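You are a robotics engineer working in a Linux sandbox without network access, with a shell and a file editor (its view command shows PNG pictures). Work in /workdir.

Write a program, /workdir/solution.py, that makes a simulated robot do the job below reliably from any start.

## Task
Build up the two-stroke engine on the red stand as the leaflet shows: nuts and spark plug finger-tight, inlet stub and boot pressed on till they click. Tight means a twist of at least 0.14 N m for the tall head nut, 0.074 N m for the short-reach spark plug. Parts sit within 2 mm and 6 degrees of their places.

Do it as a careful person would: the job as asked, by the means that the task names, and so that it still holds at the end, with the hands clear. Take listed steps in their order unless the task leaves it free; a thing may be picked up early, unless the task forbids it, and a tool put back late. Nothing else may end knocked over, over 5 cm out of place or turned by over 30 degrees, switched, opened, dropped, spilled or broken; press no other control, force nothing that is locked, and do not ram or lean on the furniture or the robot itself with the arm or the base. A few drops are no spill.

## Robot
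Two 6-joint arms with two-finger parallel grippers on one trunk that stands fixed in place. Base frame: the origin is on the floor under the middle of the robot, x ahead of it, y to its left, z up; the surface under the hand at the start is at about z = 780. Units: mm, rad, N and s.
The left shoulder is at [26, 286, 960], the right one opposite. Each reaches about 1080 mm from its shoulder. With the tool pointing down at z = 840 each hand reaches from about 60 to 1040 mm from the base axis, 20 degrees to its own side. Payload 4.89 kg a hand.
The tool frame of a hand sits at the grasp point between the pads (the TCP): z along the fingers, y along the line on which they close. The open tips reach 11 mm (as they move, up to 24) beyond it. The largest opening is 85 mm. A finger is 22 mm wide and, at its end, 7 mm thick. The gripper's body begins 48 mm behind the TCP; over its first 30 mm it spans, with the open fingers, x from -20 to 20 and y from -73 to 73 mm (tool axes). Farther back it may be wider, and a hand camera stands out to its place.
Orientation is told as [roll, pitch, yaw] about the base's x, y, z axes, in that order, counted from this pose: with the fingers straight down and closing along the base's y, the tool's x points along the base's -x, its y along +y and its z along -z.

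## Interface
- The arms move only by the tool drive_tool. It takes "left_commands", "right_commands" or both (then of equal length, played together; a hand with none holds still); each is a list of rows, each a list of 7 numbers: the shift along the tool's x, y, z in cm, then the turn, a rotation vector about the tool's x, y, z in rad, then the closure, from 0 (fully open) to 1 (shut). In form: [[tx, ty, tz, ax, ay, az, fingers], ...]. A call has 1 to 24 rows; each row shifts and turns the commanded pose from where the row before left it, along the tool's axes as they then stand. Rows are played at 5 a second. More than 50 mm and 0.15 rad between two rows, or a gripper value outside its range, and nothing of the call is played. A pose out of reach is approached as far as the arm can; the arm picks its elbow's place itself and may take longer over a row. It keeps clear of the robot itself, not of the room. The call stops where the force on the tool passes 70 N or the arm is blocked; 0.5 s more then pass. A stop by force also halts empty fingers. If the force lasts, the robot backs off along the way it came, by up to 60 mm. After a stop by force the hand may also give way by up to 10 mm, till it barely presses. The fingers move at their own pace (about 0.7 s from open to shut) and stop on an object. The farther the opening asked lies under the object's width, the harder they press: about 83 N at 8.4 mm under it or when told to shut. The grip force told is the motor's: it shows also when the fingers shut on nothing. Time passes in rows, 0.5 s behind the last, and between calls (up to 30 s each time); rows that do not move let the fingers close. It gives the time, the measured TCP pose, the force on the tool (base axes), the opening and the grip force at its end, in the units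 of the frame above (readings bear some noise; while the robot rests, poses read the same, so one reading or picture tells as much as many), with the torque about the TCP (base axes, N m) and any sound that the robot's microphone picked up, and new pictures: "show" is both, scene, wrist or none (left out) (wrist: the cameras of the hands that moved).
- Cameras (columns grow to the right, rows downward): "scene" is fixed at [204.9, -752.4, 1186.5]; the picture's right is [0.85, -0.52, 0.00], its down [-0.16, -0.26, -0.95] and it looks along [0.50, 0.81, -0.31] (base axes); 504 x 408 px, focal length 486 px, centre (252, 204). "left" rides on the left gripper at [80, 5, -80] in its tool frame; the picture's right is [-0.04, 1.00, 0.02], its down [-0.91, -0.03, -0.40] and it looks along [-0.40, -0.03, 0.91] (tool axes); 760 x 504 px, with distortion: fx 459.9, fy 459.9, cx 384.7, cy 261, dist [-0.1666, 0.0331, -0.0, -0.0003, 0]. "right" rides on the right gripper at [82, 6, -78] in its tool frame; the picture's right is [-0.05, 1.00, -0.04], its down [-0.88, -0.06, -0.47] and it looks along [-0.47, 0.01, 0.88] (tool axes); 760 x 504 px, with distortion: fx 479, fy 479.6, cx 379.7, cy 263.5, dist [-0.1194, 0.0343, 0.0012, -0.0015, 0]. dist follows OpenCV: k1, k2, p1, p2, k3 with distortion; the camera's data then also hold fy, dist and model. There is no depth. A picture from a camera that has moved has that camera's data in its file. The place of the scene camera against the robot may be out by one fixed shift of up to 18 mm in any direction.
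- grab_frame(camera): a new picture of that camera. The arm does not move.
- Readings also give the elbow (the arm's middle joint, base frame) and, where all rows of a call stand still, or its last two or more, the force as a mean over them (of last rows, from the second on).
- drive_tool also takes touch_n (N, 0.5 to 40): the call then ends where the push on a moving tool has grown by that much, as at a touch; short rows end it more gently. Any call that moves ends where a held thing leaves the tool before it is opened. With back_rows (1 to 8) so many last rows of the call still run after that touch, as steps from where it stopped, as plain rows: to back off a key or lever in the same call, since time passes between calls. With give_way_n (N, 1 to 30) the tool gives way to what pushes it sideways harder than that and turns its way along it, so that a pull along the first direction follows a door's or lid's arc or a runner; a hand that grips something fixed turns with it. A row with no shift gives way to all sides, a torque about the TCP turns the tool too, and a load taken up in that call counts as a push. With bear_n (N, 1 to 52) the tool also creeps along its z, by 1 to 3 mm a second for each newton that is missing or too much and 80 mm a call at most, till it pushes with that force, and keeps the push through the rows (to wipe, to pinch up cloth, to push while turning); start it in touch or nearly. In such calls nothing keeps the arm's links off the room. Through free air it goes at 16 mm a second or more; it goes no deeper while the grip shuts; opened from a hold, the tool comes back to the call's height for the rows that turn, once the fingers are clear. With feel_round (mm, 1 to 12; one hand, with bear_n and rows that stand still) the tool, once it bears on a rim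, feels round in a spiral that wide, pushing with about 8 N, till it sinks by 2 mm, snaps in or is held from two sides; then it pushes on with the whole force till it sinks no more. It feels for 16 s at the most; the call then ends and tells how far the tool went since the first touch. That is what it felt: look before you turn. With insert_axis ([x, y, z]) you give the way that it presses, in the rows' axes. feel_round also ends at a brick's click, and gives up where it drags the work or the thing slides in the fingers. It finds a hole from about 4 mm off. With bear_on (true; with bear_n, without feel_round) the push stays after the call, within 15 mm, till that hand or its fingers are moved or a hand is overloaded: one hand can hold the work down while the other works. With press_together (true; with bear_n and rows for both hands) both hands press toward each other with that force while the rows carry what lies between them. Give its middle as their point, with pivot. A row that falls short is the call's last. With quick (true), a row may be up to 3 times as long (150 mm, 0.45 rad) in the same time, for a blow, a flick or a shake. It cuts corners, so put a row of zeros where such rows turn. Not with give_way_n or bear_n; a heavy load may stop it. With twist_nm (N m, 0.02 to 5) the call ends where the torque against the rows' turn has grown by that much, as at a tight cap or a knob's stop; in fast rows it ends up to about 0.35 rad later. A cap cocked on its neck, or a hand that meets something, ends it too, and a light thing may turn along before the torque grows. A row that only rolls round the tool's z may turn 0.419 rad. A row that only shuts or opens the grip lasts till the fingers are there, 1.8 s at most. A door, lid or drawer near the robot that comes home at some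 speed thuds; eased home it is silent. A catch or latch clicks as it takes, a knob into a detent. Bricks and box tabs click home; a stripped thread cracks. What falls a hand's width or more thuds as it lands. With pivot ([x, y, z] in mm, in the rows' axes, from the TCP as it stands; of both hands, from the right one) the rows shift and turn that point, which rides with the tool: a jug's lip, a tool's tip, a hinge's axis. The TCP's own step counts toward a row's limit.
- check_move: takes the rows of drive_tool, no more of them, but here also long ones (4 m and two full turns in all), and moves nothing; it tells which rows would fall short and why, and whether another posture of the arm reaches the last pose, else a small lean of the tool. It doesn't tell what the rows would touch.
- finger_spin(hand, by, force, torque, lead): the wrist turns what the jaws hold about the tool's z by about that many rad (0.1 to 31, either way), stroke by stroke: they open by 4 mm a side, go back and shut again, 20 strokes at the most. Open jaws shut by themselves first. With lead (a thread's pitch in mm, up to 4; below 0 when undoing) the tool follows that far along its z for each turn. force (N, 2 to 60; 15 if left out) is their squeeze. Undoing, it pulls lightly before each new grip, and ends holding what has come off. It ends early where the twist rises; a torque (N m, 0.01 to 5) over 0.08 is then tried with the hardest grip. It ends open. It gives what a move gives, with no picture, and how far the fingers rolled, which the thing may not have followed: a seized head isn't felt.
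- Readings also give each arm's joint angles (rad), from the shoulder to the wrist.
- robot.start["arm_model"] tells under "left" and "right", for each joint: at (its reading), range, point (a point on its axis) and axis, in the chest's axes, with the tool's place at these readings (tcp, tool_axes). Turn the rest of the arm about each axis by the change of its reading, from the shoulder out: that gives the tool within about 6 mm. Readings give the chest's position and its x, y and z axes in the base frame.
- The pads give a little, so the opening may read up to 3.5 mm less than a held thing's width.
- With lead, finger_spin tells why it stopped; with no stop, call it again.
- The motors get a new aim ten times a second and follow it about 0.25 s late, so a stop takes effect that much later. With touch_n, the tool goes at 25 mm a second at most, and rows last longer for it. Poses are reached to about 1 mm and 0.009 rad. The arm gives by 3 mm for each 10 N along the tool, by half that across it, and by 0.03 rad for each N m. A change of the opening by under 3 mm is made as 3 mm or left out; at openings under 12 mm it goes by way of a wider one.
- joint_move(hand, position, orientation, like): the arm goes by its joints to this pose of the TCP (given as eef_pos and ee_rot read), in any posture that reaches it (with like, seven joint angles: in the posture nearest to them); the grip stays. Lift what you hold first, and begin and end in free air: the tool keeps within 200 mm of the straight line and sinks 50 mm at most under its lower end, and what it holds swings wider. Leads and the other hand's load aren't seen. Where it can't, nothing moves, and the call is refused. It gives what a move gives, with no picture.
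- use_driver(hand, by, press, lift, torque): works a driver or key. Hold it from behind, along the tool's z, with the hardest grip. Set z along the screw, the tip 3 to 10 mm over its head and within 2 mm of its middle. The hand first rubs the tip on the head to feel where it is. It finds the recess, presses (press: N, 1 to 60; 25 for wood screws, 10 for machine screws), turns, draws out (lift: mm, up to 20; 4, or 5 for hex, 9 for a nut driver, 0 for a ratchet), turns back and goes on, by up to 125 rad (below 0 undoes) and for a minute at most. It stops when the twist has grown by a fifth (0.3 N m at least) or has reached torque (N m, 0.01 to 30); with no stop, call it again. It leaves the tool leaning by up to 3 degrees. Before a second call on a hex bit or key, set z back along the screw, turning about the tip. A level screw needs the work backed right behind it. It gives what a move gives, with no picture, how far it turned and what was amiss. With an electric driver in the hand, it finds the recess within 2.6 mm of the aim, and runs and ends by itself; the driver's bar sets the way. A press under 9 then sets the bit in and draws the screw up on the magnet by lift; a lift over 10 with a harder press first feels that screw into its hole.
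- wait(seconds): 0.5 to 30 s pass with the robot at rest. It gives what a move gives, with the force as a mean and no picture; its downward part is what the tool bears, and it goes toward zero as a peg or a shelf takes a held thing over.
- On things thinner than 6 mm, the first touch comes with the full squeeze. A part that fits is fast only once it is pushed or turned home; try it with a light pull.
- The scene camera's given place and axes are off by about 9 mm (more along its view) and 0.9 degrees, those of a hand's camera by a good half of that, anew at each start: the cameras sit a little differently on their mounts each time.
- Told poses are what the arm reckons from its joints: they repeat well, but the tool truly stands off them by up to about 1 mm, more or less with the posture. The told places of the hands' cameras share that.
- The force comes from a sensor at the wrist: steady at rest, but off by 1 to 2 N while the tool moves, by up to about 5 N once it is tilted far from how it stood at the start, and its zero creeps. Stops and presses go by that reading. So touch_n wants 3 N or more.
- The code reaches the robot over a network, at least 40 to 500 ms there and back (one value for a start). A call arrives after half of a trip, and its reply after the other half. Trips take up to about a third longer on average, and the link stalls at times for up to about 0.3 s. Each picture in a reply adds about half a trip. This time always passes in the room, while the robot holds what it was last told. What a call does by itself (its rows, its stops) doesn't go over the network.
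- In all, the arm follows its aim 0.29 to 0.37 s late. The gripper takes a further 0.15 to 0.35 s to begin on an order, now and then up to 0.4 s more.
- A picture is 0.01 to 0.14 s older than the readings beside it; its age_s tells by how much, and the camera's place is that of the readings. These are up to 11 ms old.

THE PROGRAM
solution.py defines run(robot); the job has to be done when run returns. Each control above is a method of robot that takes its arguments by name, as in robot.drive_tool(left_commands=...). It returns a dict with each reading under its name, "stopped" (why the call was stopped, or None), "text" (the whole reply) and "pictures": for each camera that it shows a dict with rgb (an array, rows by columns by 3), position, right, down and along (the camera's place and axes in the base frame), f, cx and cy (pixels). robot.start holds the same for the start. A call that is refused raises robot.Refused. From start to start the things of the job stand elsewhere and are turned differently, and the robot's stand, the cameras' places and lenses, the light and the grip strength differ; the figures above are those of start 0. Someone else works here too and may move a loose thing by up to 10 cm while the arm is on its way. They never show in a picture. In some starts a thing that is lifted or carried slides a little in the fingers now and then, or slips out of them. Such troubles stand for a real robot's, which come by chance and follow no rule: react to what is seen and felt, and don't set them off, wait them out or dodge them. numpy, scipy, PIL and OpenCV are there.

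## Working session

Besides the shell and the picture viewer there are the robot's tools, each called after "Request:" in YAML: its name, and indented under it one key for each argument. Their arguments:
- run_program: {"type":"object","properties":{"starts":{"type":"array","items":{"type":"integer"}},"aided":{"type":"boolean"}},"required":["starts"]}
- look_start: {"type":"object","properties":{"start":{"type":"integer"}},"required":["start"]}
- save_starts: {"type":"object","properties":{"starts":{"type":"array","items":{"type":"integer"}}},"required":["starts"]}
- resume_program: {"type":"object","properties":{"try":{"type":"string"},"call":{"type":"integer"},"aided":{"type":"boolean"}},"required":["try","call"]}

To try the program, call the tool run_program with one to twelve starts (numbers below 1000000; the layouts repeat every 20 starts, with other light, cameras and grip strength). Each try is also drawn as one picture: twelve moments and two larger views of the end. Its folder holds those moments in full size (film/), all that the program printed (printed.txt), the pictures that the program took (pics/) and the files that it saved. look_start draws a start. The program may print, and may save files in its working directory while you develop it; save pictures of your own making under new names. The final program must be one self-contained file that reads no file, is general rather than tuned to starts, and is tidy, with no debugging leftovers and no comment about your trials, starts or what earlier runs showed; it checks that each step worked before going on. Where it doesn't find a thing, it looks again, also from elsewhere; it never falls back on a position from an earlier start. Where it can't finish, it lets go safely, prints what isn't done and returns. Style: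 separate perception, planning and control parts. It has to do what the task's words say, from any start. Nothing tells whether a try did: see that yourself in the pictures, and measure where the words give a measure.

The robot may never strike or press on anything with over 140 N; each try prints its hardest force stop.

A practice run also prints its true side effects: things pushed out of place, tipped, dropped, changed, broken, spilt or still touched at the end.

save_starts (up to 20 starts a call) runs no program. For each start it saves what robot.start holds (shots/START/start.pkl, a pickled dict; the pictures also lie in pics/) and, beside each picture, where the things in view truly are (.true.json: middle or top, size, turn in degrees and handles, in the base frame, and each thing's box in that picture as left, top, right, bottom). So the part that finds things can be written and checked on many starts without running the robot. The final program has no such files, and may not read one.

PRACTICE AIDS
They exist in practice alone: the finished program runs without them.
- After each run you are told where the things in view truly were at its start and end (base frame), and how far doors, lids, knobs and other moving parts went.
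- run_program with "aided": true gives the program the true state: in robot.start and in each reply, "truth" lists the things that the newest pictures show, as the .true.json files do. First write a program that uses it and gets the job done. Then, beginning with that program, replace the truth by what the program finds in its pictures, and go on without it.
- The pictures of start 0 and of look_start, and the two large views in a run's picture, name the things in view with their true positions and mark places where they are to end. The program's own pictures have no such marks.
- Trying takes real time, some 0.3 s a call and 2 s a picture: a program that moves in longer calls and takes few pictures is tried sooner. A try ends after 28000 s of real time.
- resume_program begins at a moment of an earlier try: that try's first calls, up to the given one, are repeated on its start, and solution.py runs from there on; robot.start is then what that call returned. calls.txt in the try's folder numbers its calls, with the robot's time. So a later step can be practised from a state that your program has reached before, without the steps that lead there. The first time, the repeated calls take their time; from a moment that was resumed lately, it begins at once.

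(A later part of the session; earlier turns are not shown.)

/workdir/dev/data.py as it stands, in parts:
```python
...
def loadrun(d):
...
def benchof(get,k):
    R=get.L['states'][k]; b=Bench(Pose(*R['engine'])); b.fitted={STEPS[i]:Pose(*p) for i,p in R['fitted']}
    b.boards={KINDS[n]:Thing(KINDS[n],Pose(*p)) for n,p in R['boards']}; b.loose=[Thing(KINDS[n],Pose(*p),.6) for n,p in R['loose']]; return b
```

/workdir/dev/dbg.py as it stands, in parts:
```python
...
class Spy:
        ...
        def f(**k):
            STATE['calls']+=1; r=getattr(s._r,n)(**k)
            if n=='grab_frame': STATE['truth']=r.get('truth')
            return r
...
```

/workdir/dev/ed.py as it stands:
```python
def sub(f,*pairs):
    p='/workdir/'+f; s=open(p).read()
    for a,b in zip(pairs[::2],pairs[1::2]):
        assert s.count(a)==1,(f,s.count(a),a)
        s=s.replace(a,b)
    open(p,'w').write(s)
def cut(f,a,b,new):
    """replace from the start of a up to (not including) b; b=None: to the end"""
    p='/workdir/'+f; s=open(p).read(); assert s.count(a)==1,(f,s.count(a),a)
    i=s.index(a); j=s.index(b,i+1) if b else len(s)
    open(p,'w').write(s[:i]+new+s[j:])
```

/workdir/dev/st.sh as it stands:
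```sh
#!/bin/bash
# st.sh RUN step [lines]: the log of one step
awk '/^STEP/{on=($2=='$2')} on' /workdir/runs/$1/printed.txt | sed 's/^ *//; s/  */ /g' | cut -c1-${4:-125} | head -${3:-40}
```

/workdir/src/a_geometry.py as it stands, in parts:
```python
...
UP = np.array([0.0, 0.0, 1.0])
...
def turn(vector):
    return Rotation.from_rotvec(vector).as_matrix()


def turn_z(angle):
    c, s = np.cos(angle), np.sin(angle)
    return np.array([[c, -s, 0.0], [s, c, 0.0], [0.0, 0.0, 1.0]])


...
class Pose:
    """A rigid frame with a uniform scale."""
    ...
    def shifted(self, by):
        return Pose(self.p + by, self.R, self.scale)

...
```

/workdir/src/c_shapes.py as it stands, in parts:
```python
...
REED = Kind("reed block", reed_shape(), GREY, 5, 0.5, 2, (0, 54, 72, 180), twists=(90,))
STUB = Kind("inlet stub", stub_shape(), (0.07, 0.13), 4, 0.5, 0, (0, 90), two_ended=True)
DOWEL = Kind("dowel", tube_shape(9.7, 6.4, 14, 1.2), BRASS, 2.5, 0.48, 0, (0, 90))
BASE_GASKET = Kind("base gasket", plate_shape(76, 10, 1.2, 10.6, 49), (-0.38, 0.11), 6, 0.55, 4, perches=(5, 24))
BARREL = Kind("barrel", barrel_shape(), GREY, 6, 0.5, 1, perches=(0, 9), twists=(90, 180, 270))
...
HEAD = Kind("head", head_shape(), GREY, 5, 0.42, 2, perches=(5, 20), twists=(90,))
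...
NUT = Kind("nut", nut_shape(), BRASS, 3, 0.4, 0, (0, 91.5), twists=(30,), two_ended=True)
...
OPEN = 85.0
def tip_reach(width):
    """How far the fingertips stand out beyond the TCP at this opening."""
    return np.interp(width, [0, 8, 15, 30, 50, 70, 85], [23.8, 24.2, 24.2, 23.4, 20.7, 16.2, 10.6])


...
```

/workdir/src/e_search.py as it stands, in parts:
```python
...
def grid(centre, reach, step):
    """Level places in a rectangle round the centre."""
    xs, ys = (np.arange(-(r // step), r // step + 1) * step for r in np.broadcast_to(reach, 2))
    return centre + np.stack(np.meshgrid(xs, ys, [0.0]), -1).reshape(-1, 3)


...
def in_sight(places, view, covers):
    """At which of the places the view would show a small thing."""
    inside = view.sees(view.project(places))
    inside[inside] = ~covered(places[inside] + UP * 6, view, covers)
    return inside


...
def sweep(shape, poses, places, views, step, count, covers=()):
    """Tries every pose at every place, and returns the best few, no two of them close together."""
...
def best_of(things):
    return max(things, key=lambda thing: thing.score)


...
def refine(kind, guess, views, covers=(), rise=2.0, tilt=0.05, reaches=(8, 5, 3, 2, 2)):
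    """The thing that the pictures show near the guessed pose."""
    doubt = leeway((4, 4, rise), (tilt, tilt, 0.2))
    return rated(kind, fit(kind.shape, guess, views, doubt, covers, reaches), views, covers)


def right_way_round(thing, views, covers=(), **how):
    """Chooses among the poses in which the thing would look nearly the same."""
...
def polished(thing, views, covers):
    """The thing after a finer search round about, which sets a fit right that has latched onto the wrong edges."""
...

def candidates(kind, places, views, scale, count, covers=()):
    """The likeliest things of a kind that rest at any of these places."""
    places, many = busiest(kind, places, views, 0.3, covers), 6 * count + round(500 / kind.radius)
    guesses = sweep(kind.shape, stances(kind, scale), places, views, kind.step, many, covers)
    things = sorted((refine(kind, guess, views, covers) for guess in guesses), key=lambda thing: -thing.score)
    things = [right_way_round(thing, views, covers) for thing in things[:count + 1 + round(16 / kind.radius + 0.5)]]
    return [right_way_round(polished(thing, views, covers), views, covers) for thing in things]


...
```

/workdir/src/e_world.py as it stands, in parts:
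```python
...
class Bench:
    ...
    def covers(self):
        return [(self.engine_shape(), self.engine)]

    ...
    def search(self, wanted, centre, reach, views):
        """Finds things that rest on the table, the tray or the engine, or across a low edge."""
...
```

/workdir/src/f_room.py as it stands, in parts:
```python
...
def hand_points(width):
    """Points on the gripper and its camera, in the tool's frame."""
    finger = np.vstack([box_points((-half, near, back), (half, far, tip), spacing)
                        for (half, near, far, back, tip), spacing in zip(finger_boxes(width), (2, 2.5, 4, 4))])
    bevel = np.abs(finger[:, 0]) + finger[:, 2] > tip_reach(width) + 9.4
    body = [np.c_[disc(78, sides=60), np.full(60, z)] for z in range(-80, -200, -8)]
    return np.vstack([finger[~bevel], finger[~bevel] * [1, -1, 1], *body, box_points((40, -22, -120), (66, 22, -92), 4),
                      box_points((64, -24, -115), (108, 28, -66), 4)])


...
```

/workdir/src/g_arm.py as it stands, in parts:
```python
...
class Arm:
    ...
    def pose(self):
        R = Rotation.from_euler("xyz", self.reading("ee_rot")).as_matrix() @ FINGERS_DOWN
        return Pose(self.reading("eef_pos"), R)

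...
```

View /workdir/v/a.png

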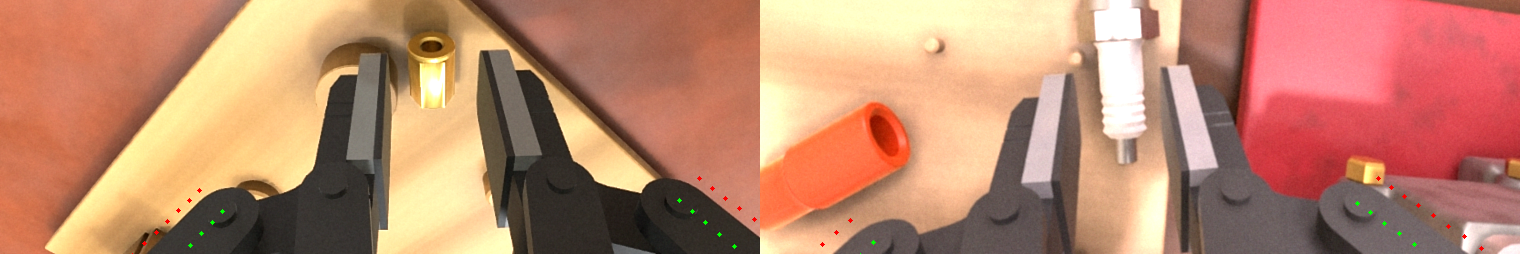

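```bash
cd /workdir && for d in runs/033_*; do echo ${d#runs/033_start} $(grep exhaust $d/printed.txt | cut -c10-| tr '\n' ';' | cut -c1-200); done; for s in 140 146 150; do dev/st.sh 033_start$s 5 24 120 | grep -v follow; done
```

```text
140 0 25 lead -5 [115.0]; 0 25 lead -5 [115.0]; 1 -155 lead -5 [115.0]; 2 115 lead -5 [115.0]; 3 115 lead 16 [115.0]; 4 115 lead 30 [115.0]; 5 115 lead 30 [115.0]; 6 115 lead 49 [115.0]; 1 -73 lead -5 [-
141 1 -86 lead 1 [-86.0]; 1 -86 lead 1 [-86.0]; 2 -86 lead 21 [-86.0]; 3 -86 lead 62 [-86.0];
142 1 -178 lead 3 [-88.0]; 1 -178 lead 3 [-88.0]; 2 -88 lead 6 [-88.0]; 3 -88 lead 41 [-88.0];
143 0 37 lead -5 [-143.0]; 0 37 lead -5 [-143.0]; 1 -143 lead 3 [-143.0]; 2 -143 lead 21 [-143.0]; 3 -143 lead 67 [-143.0];
144 0 107 lead -5 [107.0]; 0 107 lead -5 [107.0]; 1 107 lead -5 [107.0]; 2 107 lead -5 [107.0]; 3 107 lead 4 [107.0]; 4 107 lead 21 [107.0]; 5 107 lead 21 [107.0]; 6 107 lead 24 [107.0];
145 0 59 lead -5 [-31.0]; 0 59 lead -5 [-31.0]; 1 -31 lead 25 [-31.0]; 2 -31 lead 42 [-31.0];
146 1 -168 lead 0 [-168.0]; 1 -168 lead 0 [-168.0]; 2 -168 lead 0 [-168.0]; 3 -168 lead 18 [-168.0]; 4 -168 lead 106 [-168.0]; 1 -178 lead -5 [92.0]; 1 -178 lead -5 [92.0]; 2 -178 lead -5 [92.0]; 3 -178
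148 1 106 lead 14 [106.0]; 1 106 lead 14 [106.0]; 2 106 lead 20 [106.0]; 3 106 lead 24 [106.0]; 4 106 lead 43 [106.0];
150 0 22 lead -5 [22.0]; 0 22 lead -5 [22.0]; 1 22 lead 9 [22.0]; 2 22 lead 9 [22.0]; 3 22 lead 14 [22.0]; 4 22 lead 14 [22.0]; 5 22 lead 31 [22.0]; 6 22 lead 43 [22.0]; 0 123 lead -5 [32.0]; 0 123 lead
151 1 -81 lead 3 [-81.0]; 1 -81 lead 3 [-81.0]; 2 -81 lead 22 [-81.0]; 3 -81 lead 60 [-81.0];
155 0 78 lead -5 [78.0]; 0 78 lead -5 [78.0]; 1 78 lead 6 [78.0]; 2 78 lead 6 [78.0]; 3 78 lead 15 [78.0]; 4 78 lead 15 [78.0]; 5 78 lead 15 [78.0]; 6 78 lead 94 [78.0];
158 0 45 lead -5 [135.0]; 0 45 lead -5 [135.0]; 1 135 lead -5 [135.0]; 2 135 lead -5 [135.0]; 3 135 lead 26 [135.0]; 4 135 lead 26 [135.0]; 5 135 lead 26 [135.0]; 6 135 lead 28 [135.0];
STEP 5 barrel t 785 call 369 real 1403
plan seat [689. 201. 826.] 0.2/0.0 a0.00 h59 p4 s0 open 8.0 fall 0.0
again #105 0.79 [ 0.23 -0.17 0. ] 0 deg
796 to4 d[ -0.1 0.2 -25.2] F[-0.4 -0.8 -0.1] Tz0.01 w31.6/0 
hand #106 0.77 [ 0.09 -0.22 -0.53] [-0.2 0.2 0.4] w23.2/66
FORCED DROP barrel [ 665. 73. 1052.] engine [-36. 34. 289.]
the held thing left the tool
seat #108 0.14 [-0.04 1.45 10.51] y0.1 t1.4
search ba73
exhaust 1 -73 lead -5 [-163.0]
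exhaust 1 -73 lead -5 [-163.0]
exhaust 2 -163 lead -11 [-163.0]
exhaust 3 17 lead -48 [-163.0]
exhaust 4 17 lead -48 [-163.0]
exhaust 5 17 lead -48 [-163.0]
exhaust 6 17 lead -52 [-163.0]
exhaust 7 17 lead -84 [-163.0]
plan seat [587. 226. 819.] 0.0/0.0 a0.00 h59 p4 s0 open 8.0 fall 0.0
again #120 0.52 [0.08 0.11 0. ] 0 deg
880 to4 d[ -0.7 -1. -17.6] F[0.3 0.5 1.6] Tz0.01 w30.8/0 STOP 
881 to4 d[ 0. -0.2 0. ] F[0. 0.1 1.6] Tz0.00 w30.8/0 STOP 
882 to4 d[ 0.2 -0.2 -0.1] F[0. 0.1 1.3] Tz0.04 w30.8/0 STOP 
the fingers don't get down to the barrel
STEP 5 barrel t 600 call 290 real 1092
plan seat [563. 147. 822.] 0.0/0.0 a0.00 h59 p4 s0 open 8.0 fall 0.0
again #67 0.63 [ 0.04 -0.51 0. ] 0 deg
609 to4 d[ 0.2 -0.3 -25.2] F[0.5 0.1 0. ] Tz-0.01 w31.3/0 
hand #68 0.52 [-0.21 0.23 0.23] [-0.5 0.5 0.6] w23.2/55
FORCED DROP barrel [ 509. 29. 1050.] engine [-24. 3. 290.]
the held thing left the tool
seat #70 0.14 [ 0.22 -0.85 17.49] y-0.8 t0.5
search ba42
search ba73
exhaust 1 -178 lead -5 [92.0]
exhaust 1 -178 lead -5 [92.0]
exhaust 2 -178 lead -5 [92.0]
exhaust 3 -178 lead -19 [92.0]
exhaust 4 -178 lead -44 [92.0]
exhaust 5 -178 lead -96 [92.0]
exhaust 6 -178 lead -96 [92.0]
exhaust 7 -178 lead -96 [92.0]
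plan seat [519. 252. 815.] 0.1/0.1 a0.00 h59 p4 s0 open 8.0 fall 0.0
again #86 0.42 [-0.23 -0.26 0. ] 0 deg
709 to4 d[ -0.2 0.5 -30.3] F[1. 0. 0.2] Tz-0.04 w31.6/0 
hand #87 0.25 [ 0.04 -0.41 -0.01] [-0. -0. 0.5] w23.2/56
hand #88 0.33 [ 0.57 -0.44 0.01] [0.4 0.2 0.7] w23.2/55
STEP 5 barrel t 703 call 340 real 1235
plan seat [737. 242. 829.] 0.1/0.0 a0.00 h59 p4 s0 open 8.0 fall 0.0
again #91 0.51 [-0.49 0.76 0. ] 0 deg
711 to4 d[ -0.5 -0.1 -26.1] F[-0.4 0.4 0.9] Tz0.00 w33.6/0 
712 to4 d[ 0. 0. -1.1] F[-0.2 0.3 0.7] Tz0.01 w33.6/0 
hand #92 0.68 [-1.01 -0.44 0.59] [-0.1 -0.1 0.9] w25.2/51
FORCED DROP barrel [ 708. 86. 1079.] engine [-42. 21. 286.]
the held thing left the tool
seat #94 0.10 [-0.49 -0.48 19.86] y-0.1 t0.6
search ba50
exhaust 0 123 lead -5 [32.0]
exhaust 0 123 lead -5 [32.0]
exhaust 1 123 lead -5 [32.0]
exhaust 2 123 lead -5 [32.0]
exhaust 3 33 lead -41 [32.0]
exhaust 4 33 lead -41 [32.0]
exhaust 5 33 lead -53 [32.0]
exhaust 6 123 lead -130 [32.0]
plan seat [719. 238. 815.] 0.1/0.0 a0.00 h59 p4 s0 open 8.0 fall 0.0
again #105 0.62 [0.51 0.26 0. ] 0 deg
790 to4 d[ 0. -0.1 -26.6] F[-0.3 0.1 0.9] Tz0.01 w34.0/0 
hand #106 0.58 [-1.55 0.56 0.41] [-0.3 0. 1. ] w25.2/51
hand #107 0.54 [ 0.37 -0.07 0. ] [-0. -0. 0.1] w25.2/51
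```

```bash
cd /workdir && for x in "141 6" "155 4" "143 6" "142 4"; do set -- $x; echo "-- $x"; dev/st.sh 033_start$1 $2 60 120 | grep -v 'follow\|seat #\|again\|levels' | awk '/FORCED/{on=1} on' | sed -n 3,17p; done
```

```text
-- 141 6
search he86
plan DETOUR head gasket [430. 220. 795.] 8.1/3.7 a-1.00 h3.6 p3.3 s-8 open 8.0 fall 0.0
603 to4 d[ 0.2 0.6 -8. ] F[ 1.1 -0.2 -1.5] Tz-0.05 w80.6/0 
605 be6 d[-0.2 -0.1 -1.7] F[ 0.1 -0.6 7.4] Tz-0.07 w80.6/1 
light w 71.6 asked 70.8 reads 71.4 f 3.5
the head gasket slipped out
search he88
plan DETOUR head gasket [430. 218. 796.] 9.6/5.2 a-1.00 h3.6 p3.3 s-8 open 8.0 fall 0.0
689 to4 d[ 0. -0.2 -8.2] F[ 0.8 -0.5 -1.1] Tz-0.03 w80.6/0 
691 be6 d[ 0.2 -0.2 -1.7] F[ 0.5 -0.2 3.1] Tz-0.04 w80.6/1 
light w 71.6 asked 70.8 reads 71.4 f 3.5
the head gasket slipped out
search he89
plan DETOUR head gasket [432. 217. 796.] 11.4/7.0 a-1.00 h3.6 p3.3 s-8 open 8.0 fall 0.0
775 to4 d[ -0.1 -0.9 -26.2] F[ 0.9 0.3 -1.3] Tz0.01 w80.6/0 
-- 155 4
search ba81
plan seat [558. 203. 796.] 1.0/0.0 a0.00 h0 p3.2 s0 open 8.0 fall 5.4
689 to4 d[-0.8 -0.8 -6.9] F[-0.6 0.1 0.4] Tz0.02 w85.2/0 
light w 74.9 asked 74.3 reads 75.1 f 1.4
the base gasket slipped out
search ba79
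plan seat [558. 204. 797.] 2.5/1.5 a0.00 h0 p3.2 s0 open 8.0 fall 5.4
754 to4 d[-1.7 -0.4 -7.4] F[0.1 0.2 0. ] Tz0.03 w82.8/0 
light w 74.9 asked 75.5 reads 76.0 f 1.8
the base gasket slipped out
search ba81
plan seat [557. 204. 796.] 4.0/3.0 a0.00 h0 p3.2 s0 open 8.0 fall 5.4
797 to4 d[ 1.1 -0.5 -7.8] F[ 0. -0.5 0.1] Tz0.02 w83.6/0 
light w 74.9 asked 75.5 reads 76.4 f 1.7
the base gasket slipped out
-- 143 6
search he94
plan DETOUR head gasket [676. 128. 784.] 5.9/3.8 a-1.00 h3.6 p3.3 s-8 open 8.0 fall 0.0
806 to4 d[ 0.4 1. -9.3] F[ 3.2 1.7 -1.6] Tz-0.12 w80.1/0 
808 be6 d[ 0.1 -0.6 -1.6] F[0.9 1.6 7.9] Tz-0.13 w80.4/1 
light w 71.6 asked 72.2 reads 72.9 f 4.0
the head gasket slipped out
search he92
plan DETOUR head gasket [677. 128. 784.] 7.4/5.3 a-1.00 h3.6 p3.3 s-8 open 8.0 fall 0.0
851 to4 d[-0.1 -1. -9.8] F[ 3. 1.8 -1.6] Tz-0.11 w80.4/0 
853 be6 d[ 0.4 0.1 -1.5] F[1.6 0.9 4.9] Tz-0.23 w80.4/0 
light w 71.6 asked 72.2 reads 72.9 f 3.9
the head gasket slipped out
search he92
plan DETOUR head gasket [678. 126. 784.] 8.9/6.8 a-1.00 h3.6 p3.3 s-8 open 8.0 fall 0.0
896 to4 d[-0.4 0.1 -8.4] F[ 3.3 1.4 -1.5] Tz-0.16 w80.4/0 
-- 142 4
search ba90
plan seat [404. 150. 808.] 2.2/0.0 a0.00 h0 p3.2 s0 open 3.8 fall 15.9
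446 to4 d[-0.2 -1. -8.6] F[0.5 0.1 0.4] Tz0.00 w85.1/0 
light w 81.2 asked 80.3 reads 80.8 f 3.0
hand #52 0.52 [-0.42 0.02 -0.7 ] [-0.1 -0.2 0.1] w80.8/4
hand #53 0.54 [-0.67 -0.26 -0.59] [-0.2 -0.7 0.3] w80.8/3
488 to4.5 d[-0.2 -0.6 -9.1] F[ 0.3 0.5 -0.4] Tz0.02 w80.8/4 
492 to4.5 d[ 1.1 0.1 -81.4] F[0.7 0.4 0.2] Tz0.00 w80.8/3 
lower aim [0.1 0.28] left 18.4 meets 104.7 fall 17.2
base gasket: on
```

```bash
cd /workdir && dev/st.sh 033_start142 6 60 120 | grep -v 'follow\|seat #\|again' | awk '/FORCED/{on=1} on' | sed -n 3,14p; dev/st.sh 033_start141 6 200 120 | grep  'again\|plan\|light\|hand\|left the'| tail -12; dev/st.sh 033_start155 4 200 120 | grep  'again' | head -3;  dev/st.sh 033_start143 6 200 120 | grep  'again' | head -3; dev/st.sh 033_start148 6 60 120 | grep -v 'follow\|seat #\|again'; grep -i -A12 'copper\|head gasket' runs/026_start0/printed.txt | cut -c1-130 | head -30
```

```text
search he91
plan seat [407. 240. 807.] 0.4/0.0 a0.00 h0 p3.2 s0 open 3.8 fall 2.7
605 to4 d[ 0.6 1. -20.3] F[0.6 0.3 0.8] Tz0.02 w85.1/0 
606 to4 d[ 0.3 0.3 -1.2] F[ 0.7 0.1 -0.1] Tz0.03 w85.1/0 
hand #70 0.77 [-0.06 0.24 -0.02] [-0.3 -0.9 0.3] w80.8/27
hand #71 0.81 [ 0.12 -0.39 0.04] [-0. 0. 0.2] w80.8/26
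620 to4.5 d[-0.2 -0.1 -9.2] F[0.6 0.7 0. ] Tz0.00 w80.8/26 
622 to4.5 d[ 0.1 0.3 -21.8] F[1.5 0.6 0.9] Tz0.01 w80.8/26 STOP 
lower aim [0.45 0.42] left 4.8 meets 32.9 fall 3.7
head gasket: on
plan DETOUR head gasket [433. 216. 795.] 12.9/8.5 a-1.00 h3.6 p3.3 s-8 open 8.0 fall 0.0
again #82 0.87 [ 0.07 -0.27 0. ] 0 deg
light w 71.6 asked 70.8 reads 71.4 f 3.2
hand #83 0.86 [-0.15 -0.25 -0.26] [-0.1 -0. 0. ] w71.4/3
plan seat [324. 411. 807.] 2.4/1.7 a0.25 h0 p4 s0 open 8.0 fall 5.3
again #84 0.04 [-12.71 -12.99 0. ] 2 deg
again #85 0.05 [-12.03 -13.57 0. ] 2 deg
plan DETOUR head gasket [297. 551. 784.] 12.0/7.6 a-1.00 h3.6 p3.3 s-8 open 8.0 fall 0.0
the hand does not get to its place
plan DETOUR head gasket [297. 551. 784.] 13.5/9.1 a-1.00 h3.6 p3.3 s-8 open 8.0 fall 0.0
again #92 0.89 [0.02 0.45 0. ] 0 deg
light w 71.6 asked 70.0 reads 70.7 f 5.5
again #70 0.83 [-0.22 0.2 0. ] 0 deg
again #78 0.66 [-0.23 0.36 0. ] 0 deg
again #85 0.67 [-0.48 -0.16 0. ] 0 deg
again #121 0.87 [0.06 0.33 0. ] 0 deg
again #129 0.90 [-0.15 0.18 0. ] 0 deg
again #136 0.90 [-0. 0.29 0. ] 0 deg
STEP 6 head gasket t 661 call 316 real 1185
plan seat [424. 314. 797.] 0.4/0.0 a0.00 h0 p3.2 s0 open 3.9 fall 3.1
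668 to4 d[ 0.8 -0.4 -7.7] F[ 0. -1.1 0.6] Tz0.03 w85.1/0 
hand #92 0.80 [ 0.13 -0.14 -0.6 ] [ 0.4 -0.6 -0. ] w80.8/17
674 d[ 0.6 1. 145.3] F[-0.1 -1.3 -0.6] Tz0.01 w78.5/0 the held thing left the tool; the commanded pose is now the measur
stopped in row 5 (left hand): the held thing left the tool; the commanded pose is now the measured one
search he84
plan seat [438. 300. 798.] 2.6/2.2 a0.00 h0 p3.2 s0 open 3.9 fall 3.1
712 to4 d[ -1.2 -0.3 -32.8] F[ 0.1 -1.6 0.4] Tz0.01 w85.1/0 
713 to4 d[ 1. 0.6 -0.3] F[-0.4 -1.7 -0.5] Tz-0.01 w85.1/0 
hand #100 0.79 [-0.1 -0.29 0.03] [ 0.4 -0.5 0. ] w80.8/15
hand #101 0.77 [-0.19 -0.02 -0.04] [0. 0. 0.1] w80.8/15
727 to4.5 d[ 0.1 0.1 -8.8] F[ 0.4 -1.2 0.4] Tz0.01 w80.8/16 
729 to4.5 d[ 0. -0.2 -22.8] F[ 0.6 -1.9 1.4] Tz0.01 w80.8/16 STOP 
lower aim [-0.27 0.18] left 4.1 meets 32.9 fall 2.8
head gasket: on
```

```bash
cd /workdir
python3 - <<'E'
import sys; sys.path.insert(0,'dev')
from ed import *
sub('src/f_room.py','''    bevel = np.abs(finger[:, 0]) + finger[:, 2] > tip_reach(width) + 9.4
''','''    bevel = np.abs(finger[:, 0]) + finger[:, 2] > tip_reach(width) + 9.4
    link = np.linspace((width / 2 + 31, tip_reach(width) - 47), (62 + 7 * width / OPEN, -61 - 27 * width / OPEN), 14)
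    finger = np.vstack([finger[~bevel], [(x, y, z) for x in range(-14, 15, 4) for y, z in link]])
''',"return np.vstack([finger[~bevel], finger[~bevel] * [1, -1, 1], *body,","return np.vstack([finger, finger * [1, -1, 1], *body,")
sub('src/e_search.py','''def candidates(''','''def tipped(thing, views, covers):
    """The thing after a search among the poses in which it would lean on something."""
    kind = thing.kind
    leans = [turn(turn_z(k * np.pi / 4)[:, 0] * tilt) for k in range(8) for tilt in (0.2, 0.4, 0.65)]
    poses = [Pose(UP * z, lean @ turn_z(yaw)) @ thing.pose.shifted(-thing.middle)
             for lean in leans for yaw in (-0.5, -0.25, 0, 0.25, 0.5) for z in (-6, 2, 10)]
    guesses = sweep(kind.shape, poses, grid(thing.middle, 3 * kind.step, kind.step), views, kind.step, 2)
    leaning = best_of([thing] + [refine(kind, guess, views, covers, 4.0, 0.15, (12, 9, 6, 4, 3, 2, 2)) for guess in guesses])
    return right_way_round(polished(leaning, views, covers), views, covers)


def candidates(''')
E
cat dev/all.sh dev/two.sh dev/t7.py; cat > dev/t30.py <<'E'
# tilted things in run 033: the search on the logged views
from data import *
import time
C=[('158',5,BARREL,'finn'),('140',7,HEAD,'cyli'),('146',7,HEAD,'cyli'),('143',4,BASE_GASKET,'gree'),('144',1,STUB,'rubb'),('151',0,REED,'reed'),('143',3,DOWEL,'holl'),('141',15,NUT,'tall')]
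for r,st,kind,nm in C[int(sys.argv[1])::2]:
    G=loadrun('033_start'+r); b=benchof(G,st); b.loose=[t for t in b.loose if t.kind is not kind]
    ids=[i for i,e in enumerate(G.L['log']) if e['step']==st and any(f[0]=='search' for f in e['fits'])]
    groups=[]
    for i in ids:
        key=tuple(G.L['log'][i]['fits'][0][2][0].round(1))
        if groups and groups[-1][0]==key: groups[-1][1].append(i)
        else: groups.append((key,[i]))
    tr=[t for i in ids for t in G.L['log'][i]['truth'] or [] if t['name'].startswith(nm) and t['centre'][2]<850]
    c=np.array(tr[0]['centre']); print(r,kind.name,c,tr[0]['foot_top_z'],len(groups))
    for key,g in groups[:3]:
        V=[G(i) for i in g]; n=sum(bool(in_sight(c[None],v,b.covers())[0]) for v in V)
        if not n: continue
        t0=time.time(); f=b.search({kind:1},c+(20,-30,0),120,V)
        if not f: print('   ',g,n,'none'); continue
        t1=time.time(); u=tipped(f[0],V,b.covers())
        print('   ',g,n,'%.2f'%f[0].score,(f[0].middle-c).round(),'-> %.2f'%u.score,(u.middle-c).round(),'tilt %.0f'%np.degrees(u.pose.tilt),'%.0f+%.0f s'%(t1-t0,time.time()-t1),flush=True)
E
cd dev; export OMP_NUM_THREADS=1 OPENBLAS_NUM_THREADS=1; python3 t30.py 0 > /tmp/a0 2>&1 & python3 t30.py 1 > /tmp/a1 2>&1; wait; cat /tmp/a0 /tmp/a1
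```

```text
#!/bin/bash
export OMP_NUM_THREADS=1 OPENBLAS_NUM_THREADS=1; cd /workdir/dev
python3 $1 0 1 2 3 4 5 6 7 8 9 > /tmp/a 2>&1 &  python3 $1 10 11 12 13 14 15 16 17 18 19 > /tmp/b 2>&1; wait; cat /tmp/a /tmp/b
#!/bin/bash
export OMP_NUM_THREADS=1 OPENBLAS_NUM_THREADS=1; cd /workdir/dev
python3 $1 0 > /tmp/a 2>&1 &  python3 $1 1 > /tmp/b 2>&1; wait; cat /tmp/a /tmp/b
from data import *
MODEL=pickle.load(open('cal/model.pkl','rb'))
N={'reed':REED,'gree':BASE_GASKET,'finn':BARREL,'copp':HEAD_GASKET,'cyli':HEAD,'holl':DOWEL,'head':WASHER,'rubb':STUB,'tall':NUT}
LK={k:Linkage(MODEL[k],np.array([0,0,960.])) for k in MODEL}
for s in map(int,sys.argv[1:]):
    V,T=survey(s); t0=time.time(); E,Y=[Pose(*x) for x in pickle.load(open(f'cal/w{s}.pkl','rb'))]
    b=Bench(E); B=[v for v in V if v.side=='right' and v.tag=='board']
    if os.environ.get('FIND'):
        b.boards[TRAY]=b.find_tray(E.p+[-40,-265,0],B[:1]+B[3:4]); b.boards[TRAY]=refine(TRAY,b.boards[TRAY].pose,B,rise=0,tilt=0)
        b.loose=b.search({REED:1,STUB:1,DOWEL:2,WASHER:4,NUT:4,PLUG:1,BOOT:1},b.boards[TRAY].pose.p,210,B)
        b.loose+=b.search({BASE_GASKET:1,HEAD_GASKET:1,BARREL:1,HEAD:1},E.p+[-30,260,9],(240,170),[v for v in V if v.side=='left' and v.tag=='board'])
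        F=b.loose+[b.boards[TRAY]]
        pickle.dump([(f.kind.name,f.pose.p,f.pose.R,f.pose.scale,f.score) for f in F],open(f'cal/f{s}.pkl','wb'))
        o=[]
        for k in [TRAY,REED,STUB,DOWEL,WASHER,NUT,PLUG,BOOT,BASE_GASKET,HEAD_GASKET,BARREL,HEAD]:
            o.append(k.name[:2].upper())
            for f in F:
                if f.kind is k:
                    d=min([norm(np.array(t['centre'])-f.middle) for t in T if N.get(t['name'][:4]) is k]+[999])
                    o.append('%.0f'%(f.score*100)+('' if d<8 or d==999 else '?'))
        print(s,' '.join(o),'t %.0f'%(time.time()-t0),flush=True); continue
    F=[Thing(KINDS[n],Pose(p,R,k),c) for n,p,R,k,c in pickle.load(open(f'cal/f{s}.pkl','rb'))]
    b.boards[TRAY]=F.pop(); b.loose=F; b.place_rack(); o=[]
    for st in STEPS:
        lk=LK['left' if st.kind.radius>40 else 'right']
        for k in range(4):
            t=Planner(b,st,lk).choose()
            if t.to_seat: break
            t.thing.pose=t.placing.part; g=t.grasp.grip; o.append('(%s %.1f/%.1f a%.1f%s)'%(t.thing.kind.name[:2],t.cost,t.grasp.cost,g.angle,'E'*g.endwise))
        if st.kind in PRESSES and not Planner(b,st,lk).pressing(): o.append("nopress:"+st.kind.name[:6])
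        b.fitted[st]=Pose(np.array(st.seat,float))
        if t.thing: b.loose.remove(t.thing); g=t.grasp
        if t.cost>3 or (st.kind.radius>40 and g.grip.angle): o.append(st.kind.name[:6]+('[%.1f/%.1f f%.0f a%.2f]'%(t.cost,g.cost,t.placing.fall,g.grip.angle) if t.thing else '[NONE]'))
    print(s,' '.join(o),'t %.0f'%(time.time()-t0),flush=True)
158 barrel [737. 251. 816.] [760.0, 872.0] 5
    [93, 94, 95, 96] 4 0.32 [ 4. -4. -2.] -> 0.80 [-5. -4.  1.] tilt 16 4+1 s
    [97, 98, 99, 100] 4 0.29 [ 6. -6. -7.] -> 0.36 [  2.  -0. -10.] tilt 10 3+1 s
    [101, 102, 103, 104] 3 0.29 [ 4. -1. -6.] -> 0.85 [-5. -3.  1.] tilt 16 3+1 s
146 head [554. 390. 798.] [775.0, 820.0] 2
    [108, 109, 110, 111] 4 0.44 [ 1. -0. -6.] -> 0.68 [ 0. -1. -1.] tilt 13 6+2 s
144 inlet stub [ 706. -150.  809.] [788.0, 830.0] 11
    [35, 36, 37, 38] 3 0.42 [ 0. -0. -1.] -> 0.69 [ 0. -0. -1.] tilt 91 4+1 s
    [39, 40, 41, 42] 3 0.47 [ 0. -0. -1.] -> 0.68 [ 0. -0. -2.] tilt 91 3+1 s
    [43, 44, 45, 46] 2 0.52 [ -1. -14.  -0.] -> 0.52 [ -1. -14.  -0.] tilt 87 4+1 s
143 dowel [723. -69. 788.] [783.0, 794.0] 9
    [42, 43, 44, 45] 2 0.56 [-1. -0.  0.] -> 0.65 [-1. -0.  0.] tilt 90 5+1 s
    [48, 49, 50, 51] 1 0.63 [-1.  0.  0.] -> 0.63 [-1.  0.  0.] tilt 90 4+1 s
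    [52, 53, 54, 55] 1 0.35 [ -12. -128.    4.] -> 0.40 [ -16. -135.   10.] tilt 110 4+1 s
140 head [672. 168. 800.] [779.0, 820.0] 4
    [162, 163, 164, 165] 4 0.15 [ 0. -2.  9.] -> 0.18 [ 0. -3. 14.] tilt 12 8+2 s
    [170, 171, 172, 173] 3 0.13 [ 0. -2.  9.] -> 0.26 [19. -4. 18.] tilt 53 7+2 s
    [174, 175, 176, 177] 3 0.05 [133. -26.   8.] -> 0.20 [132. -21.  -4.] tilt 34 5+1 s
143 base gasket [648. 111. 782.] [772.0, 793.0] 6
    [88, 89, 90, 91] 4 0.95 [ 0. -0.  0.] -> 0.95 [ 0. -0.  0.] tilt 12 2+1 s
    [94, 95, 96, 97] 3 0.94 [ 0. -0.  0.] -> 0.94 [ 0. -0.  0.] tilt 12 2+1 s
    [100, 101, 102, 103] 3 0.94 [ 0. -0.  1.] -> 0.94 [ 0. -0.  1.] tilt 12 2+1 s
151 reed block [ 673. -569.  804.] [777.0, 831.0] 5
    [27, 28, 29, 30] 3 0.22 [ -1.  10. -14.] -> 0.27 [ 3.  2. -3.] tilt 31 2+1 s
    [31, 32, 33, 34] 2 0.27 [11.  1. -1.] -> 0.29 [ 12. -11. -14.] tilt 3 2+1 s
141 nut [459.  77. 801.] [792.0, 811.0] 10
    [190, 191, 192, 193] 3 0.59 [-0. -0.  0.] -> 0.62 [-0.  1.  1.] tilt 87 5+1 s
    [196, 197, 198, 199] 3 0.57 [-0. -0.  0.] -> 0.64 [-0.  0.  0.] tilt 89 5+1 s
    [200, 201, 202, 203] 2 0.35 [0. 0. 0.] -> 0.54 [ 0. -1.  2.] tilt 99 6+1 s
```

```bash
cd /workdir && ls && wc -l src/*.py && cat mk.sh
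```

```text
__pycache__
dev
mk.sh
mont.py
pics
runs
shots
solution.py
src
start0
tab.py
tab2.py
v
   114 src/a_geometry.py
   154 src/b_camera.py
   307 src/c_shapes.py
   108 src/d_fit.py
   226 src/e_search.py
   162 src/e_world.py
    65 src/f_plan.py
    79 src/f_room.py
   292 src/f_steps.py
   138 src/g_arm.py
   169 src/h_looks.py
   306 src/i_hands.py
    86 src/j_job.py
  2206 total
#!/bin/bash
# mk.sh            -> the final program;  mk.sh dev/x.py ... -> library + helpers + experiment
cd /workdir
if [ $# = 0 ]; then cat src/*.py > solution.py; else cat src/*.py dev/dbg.py "$@" > solution.py; fi
python3 -m py_compile solution.py
```

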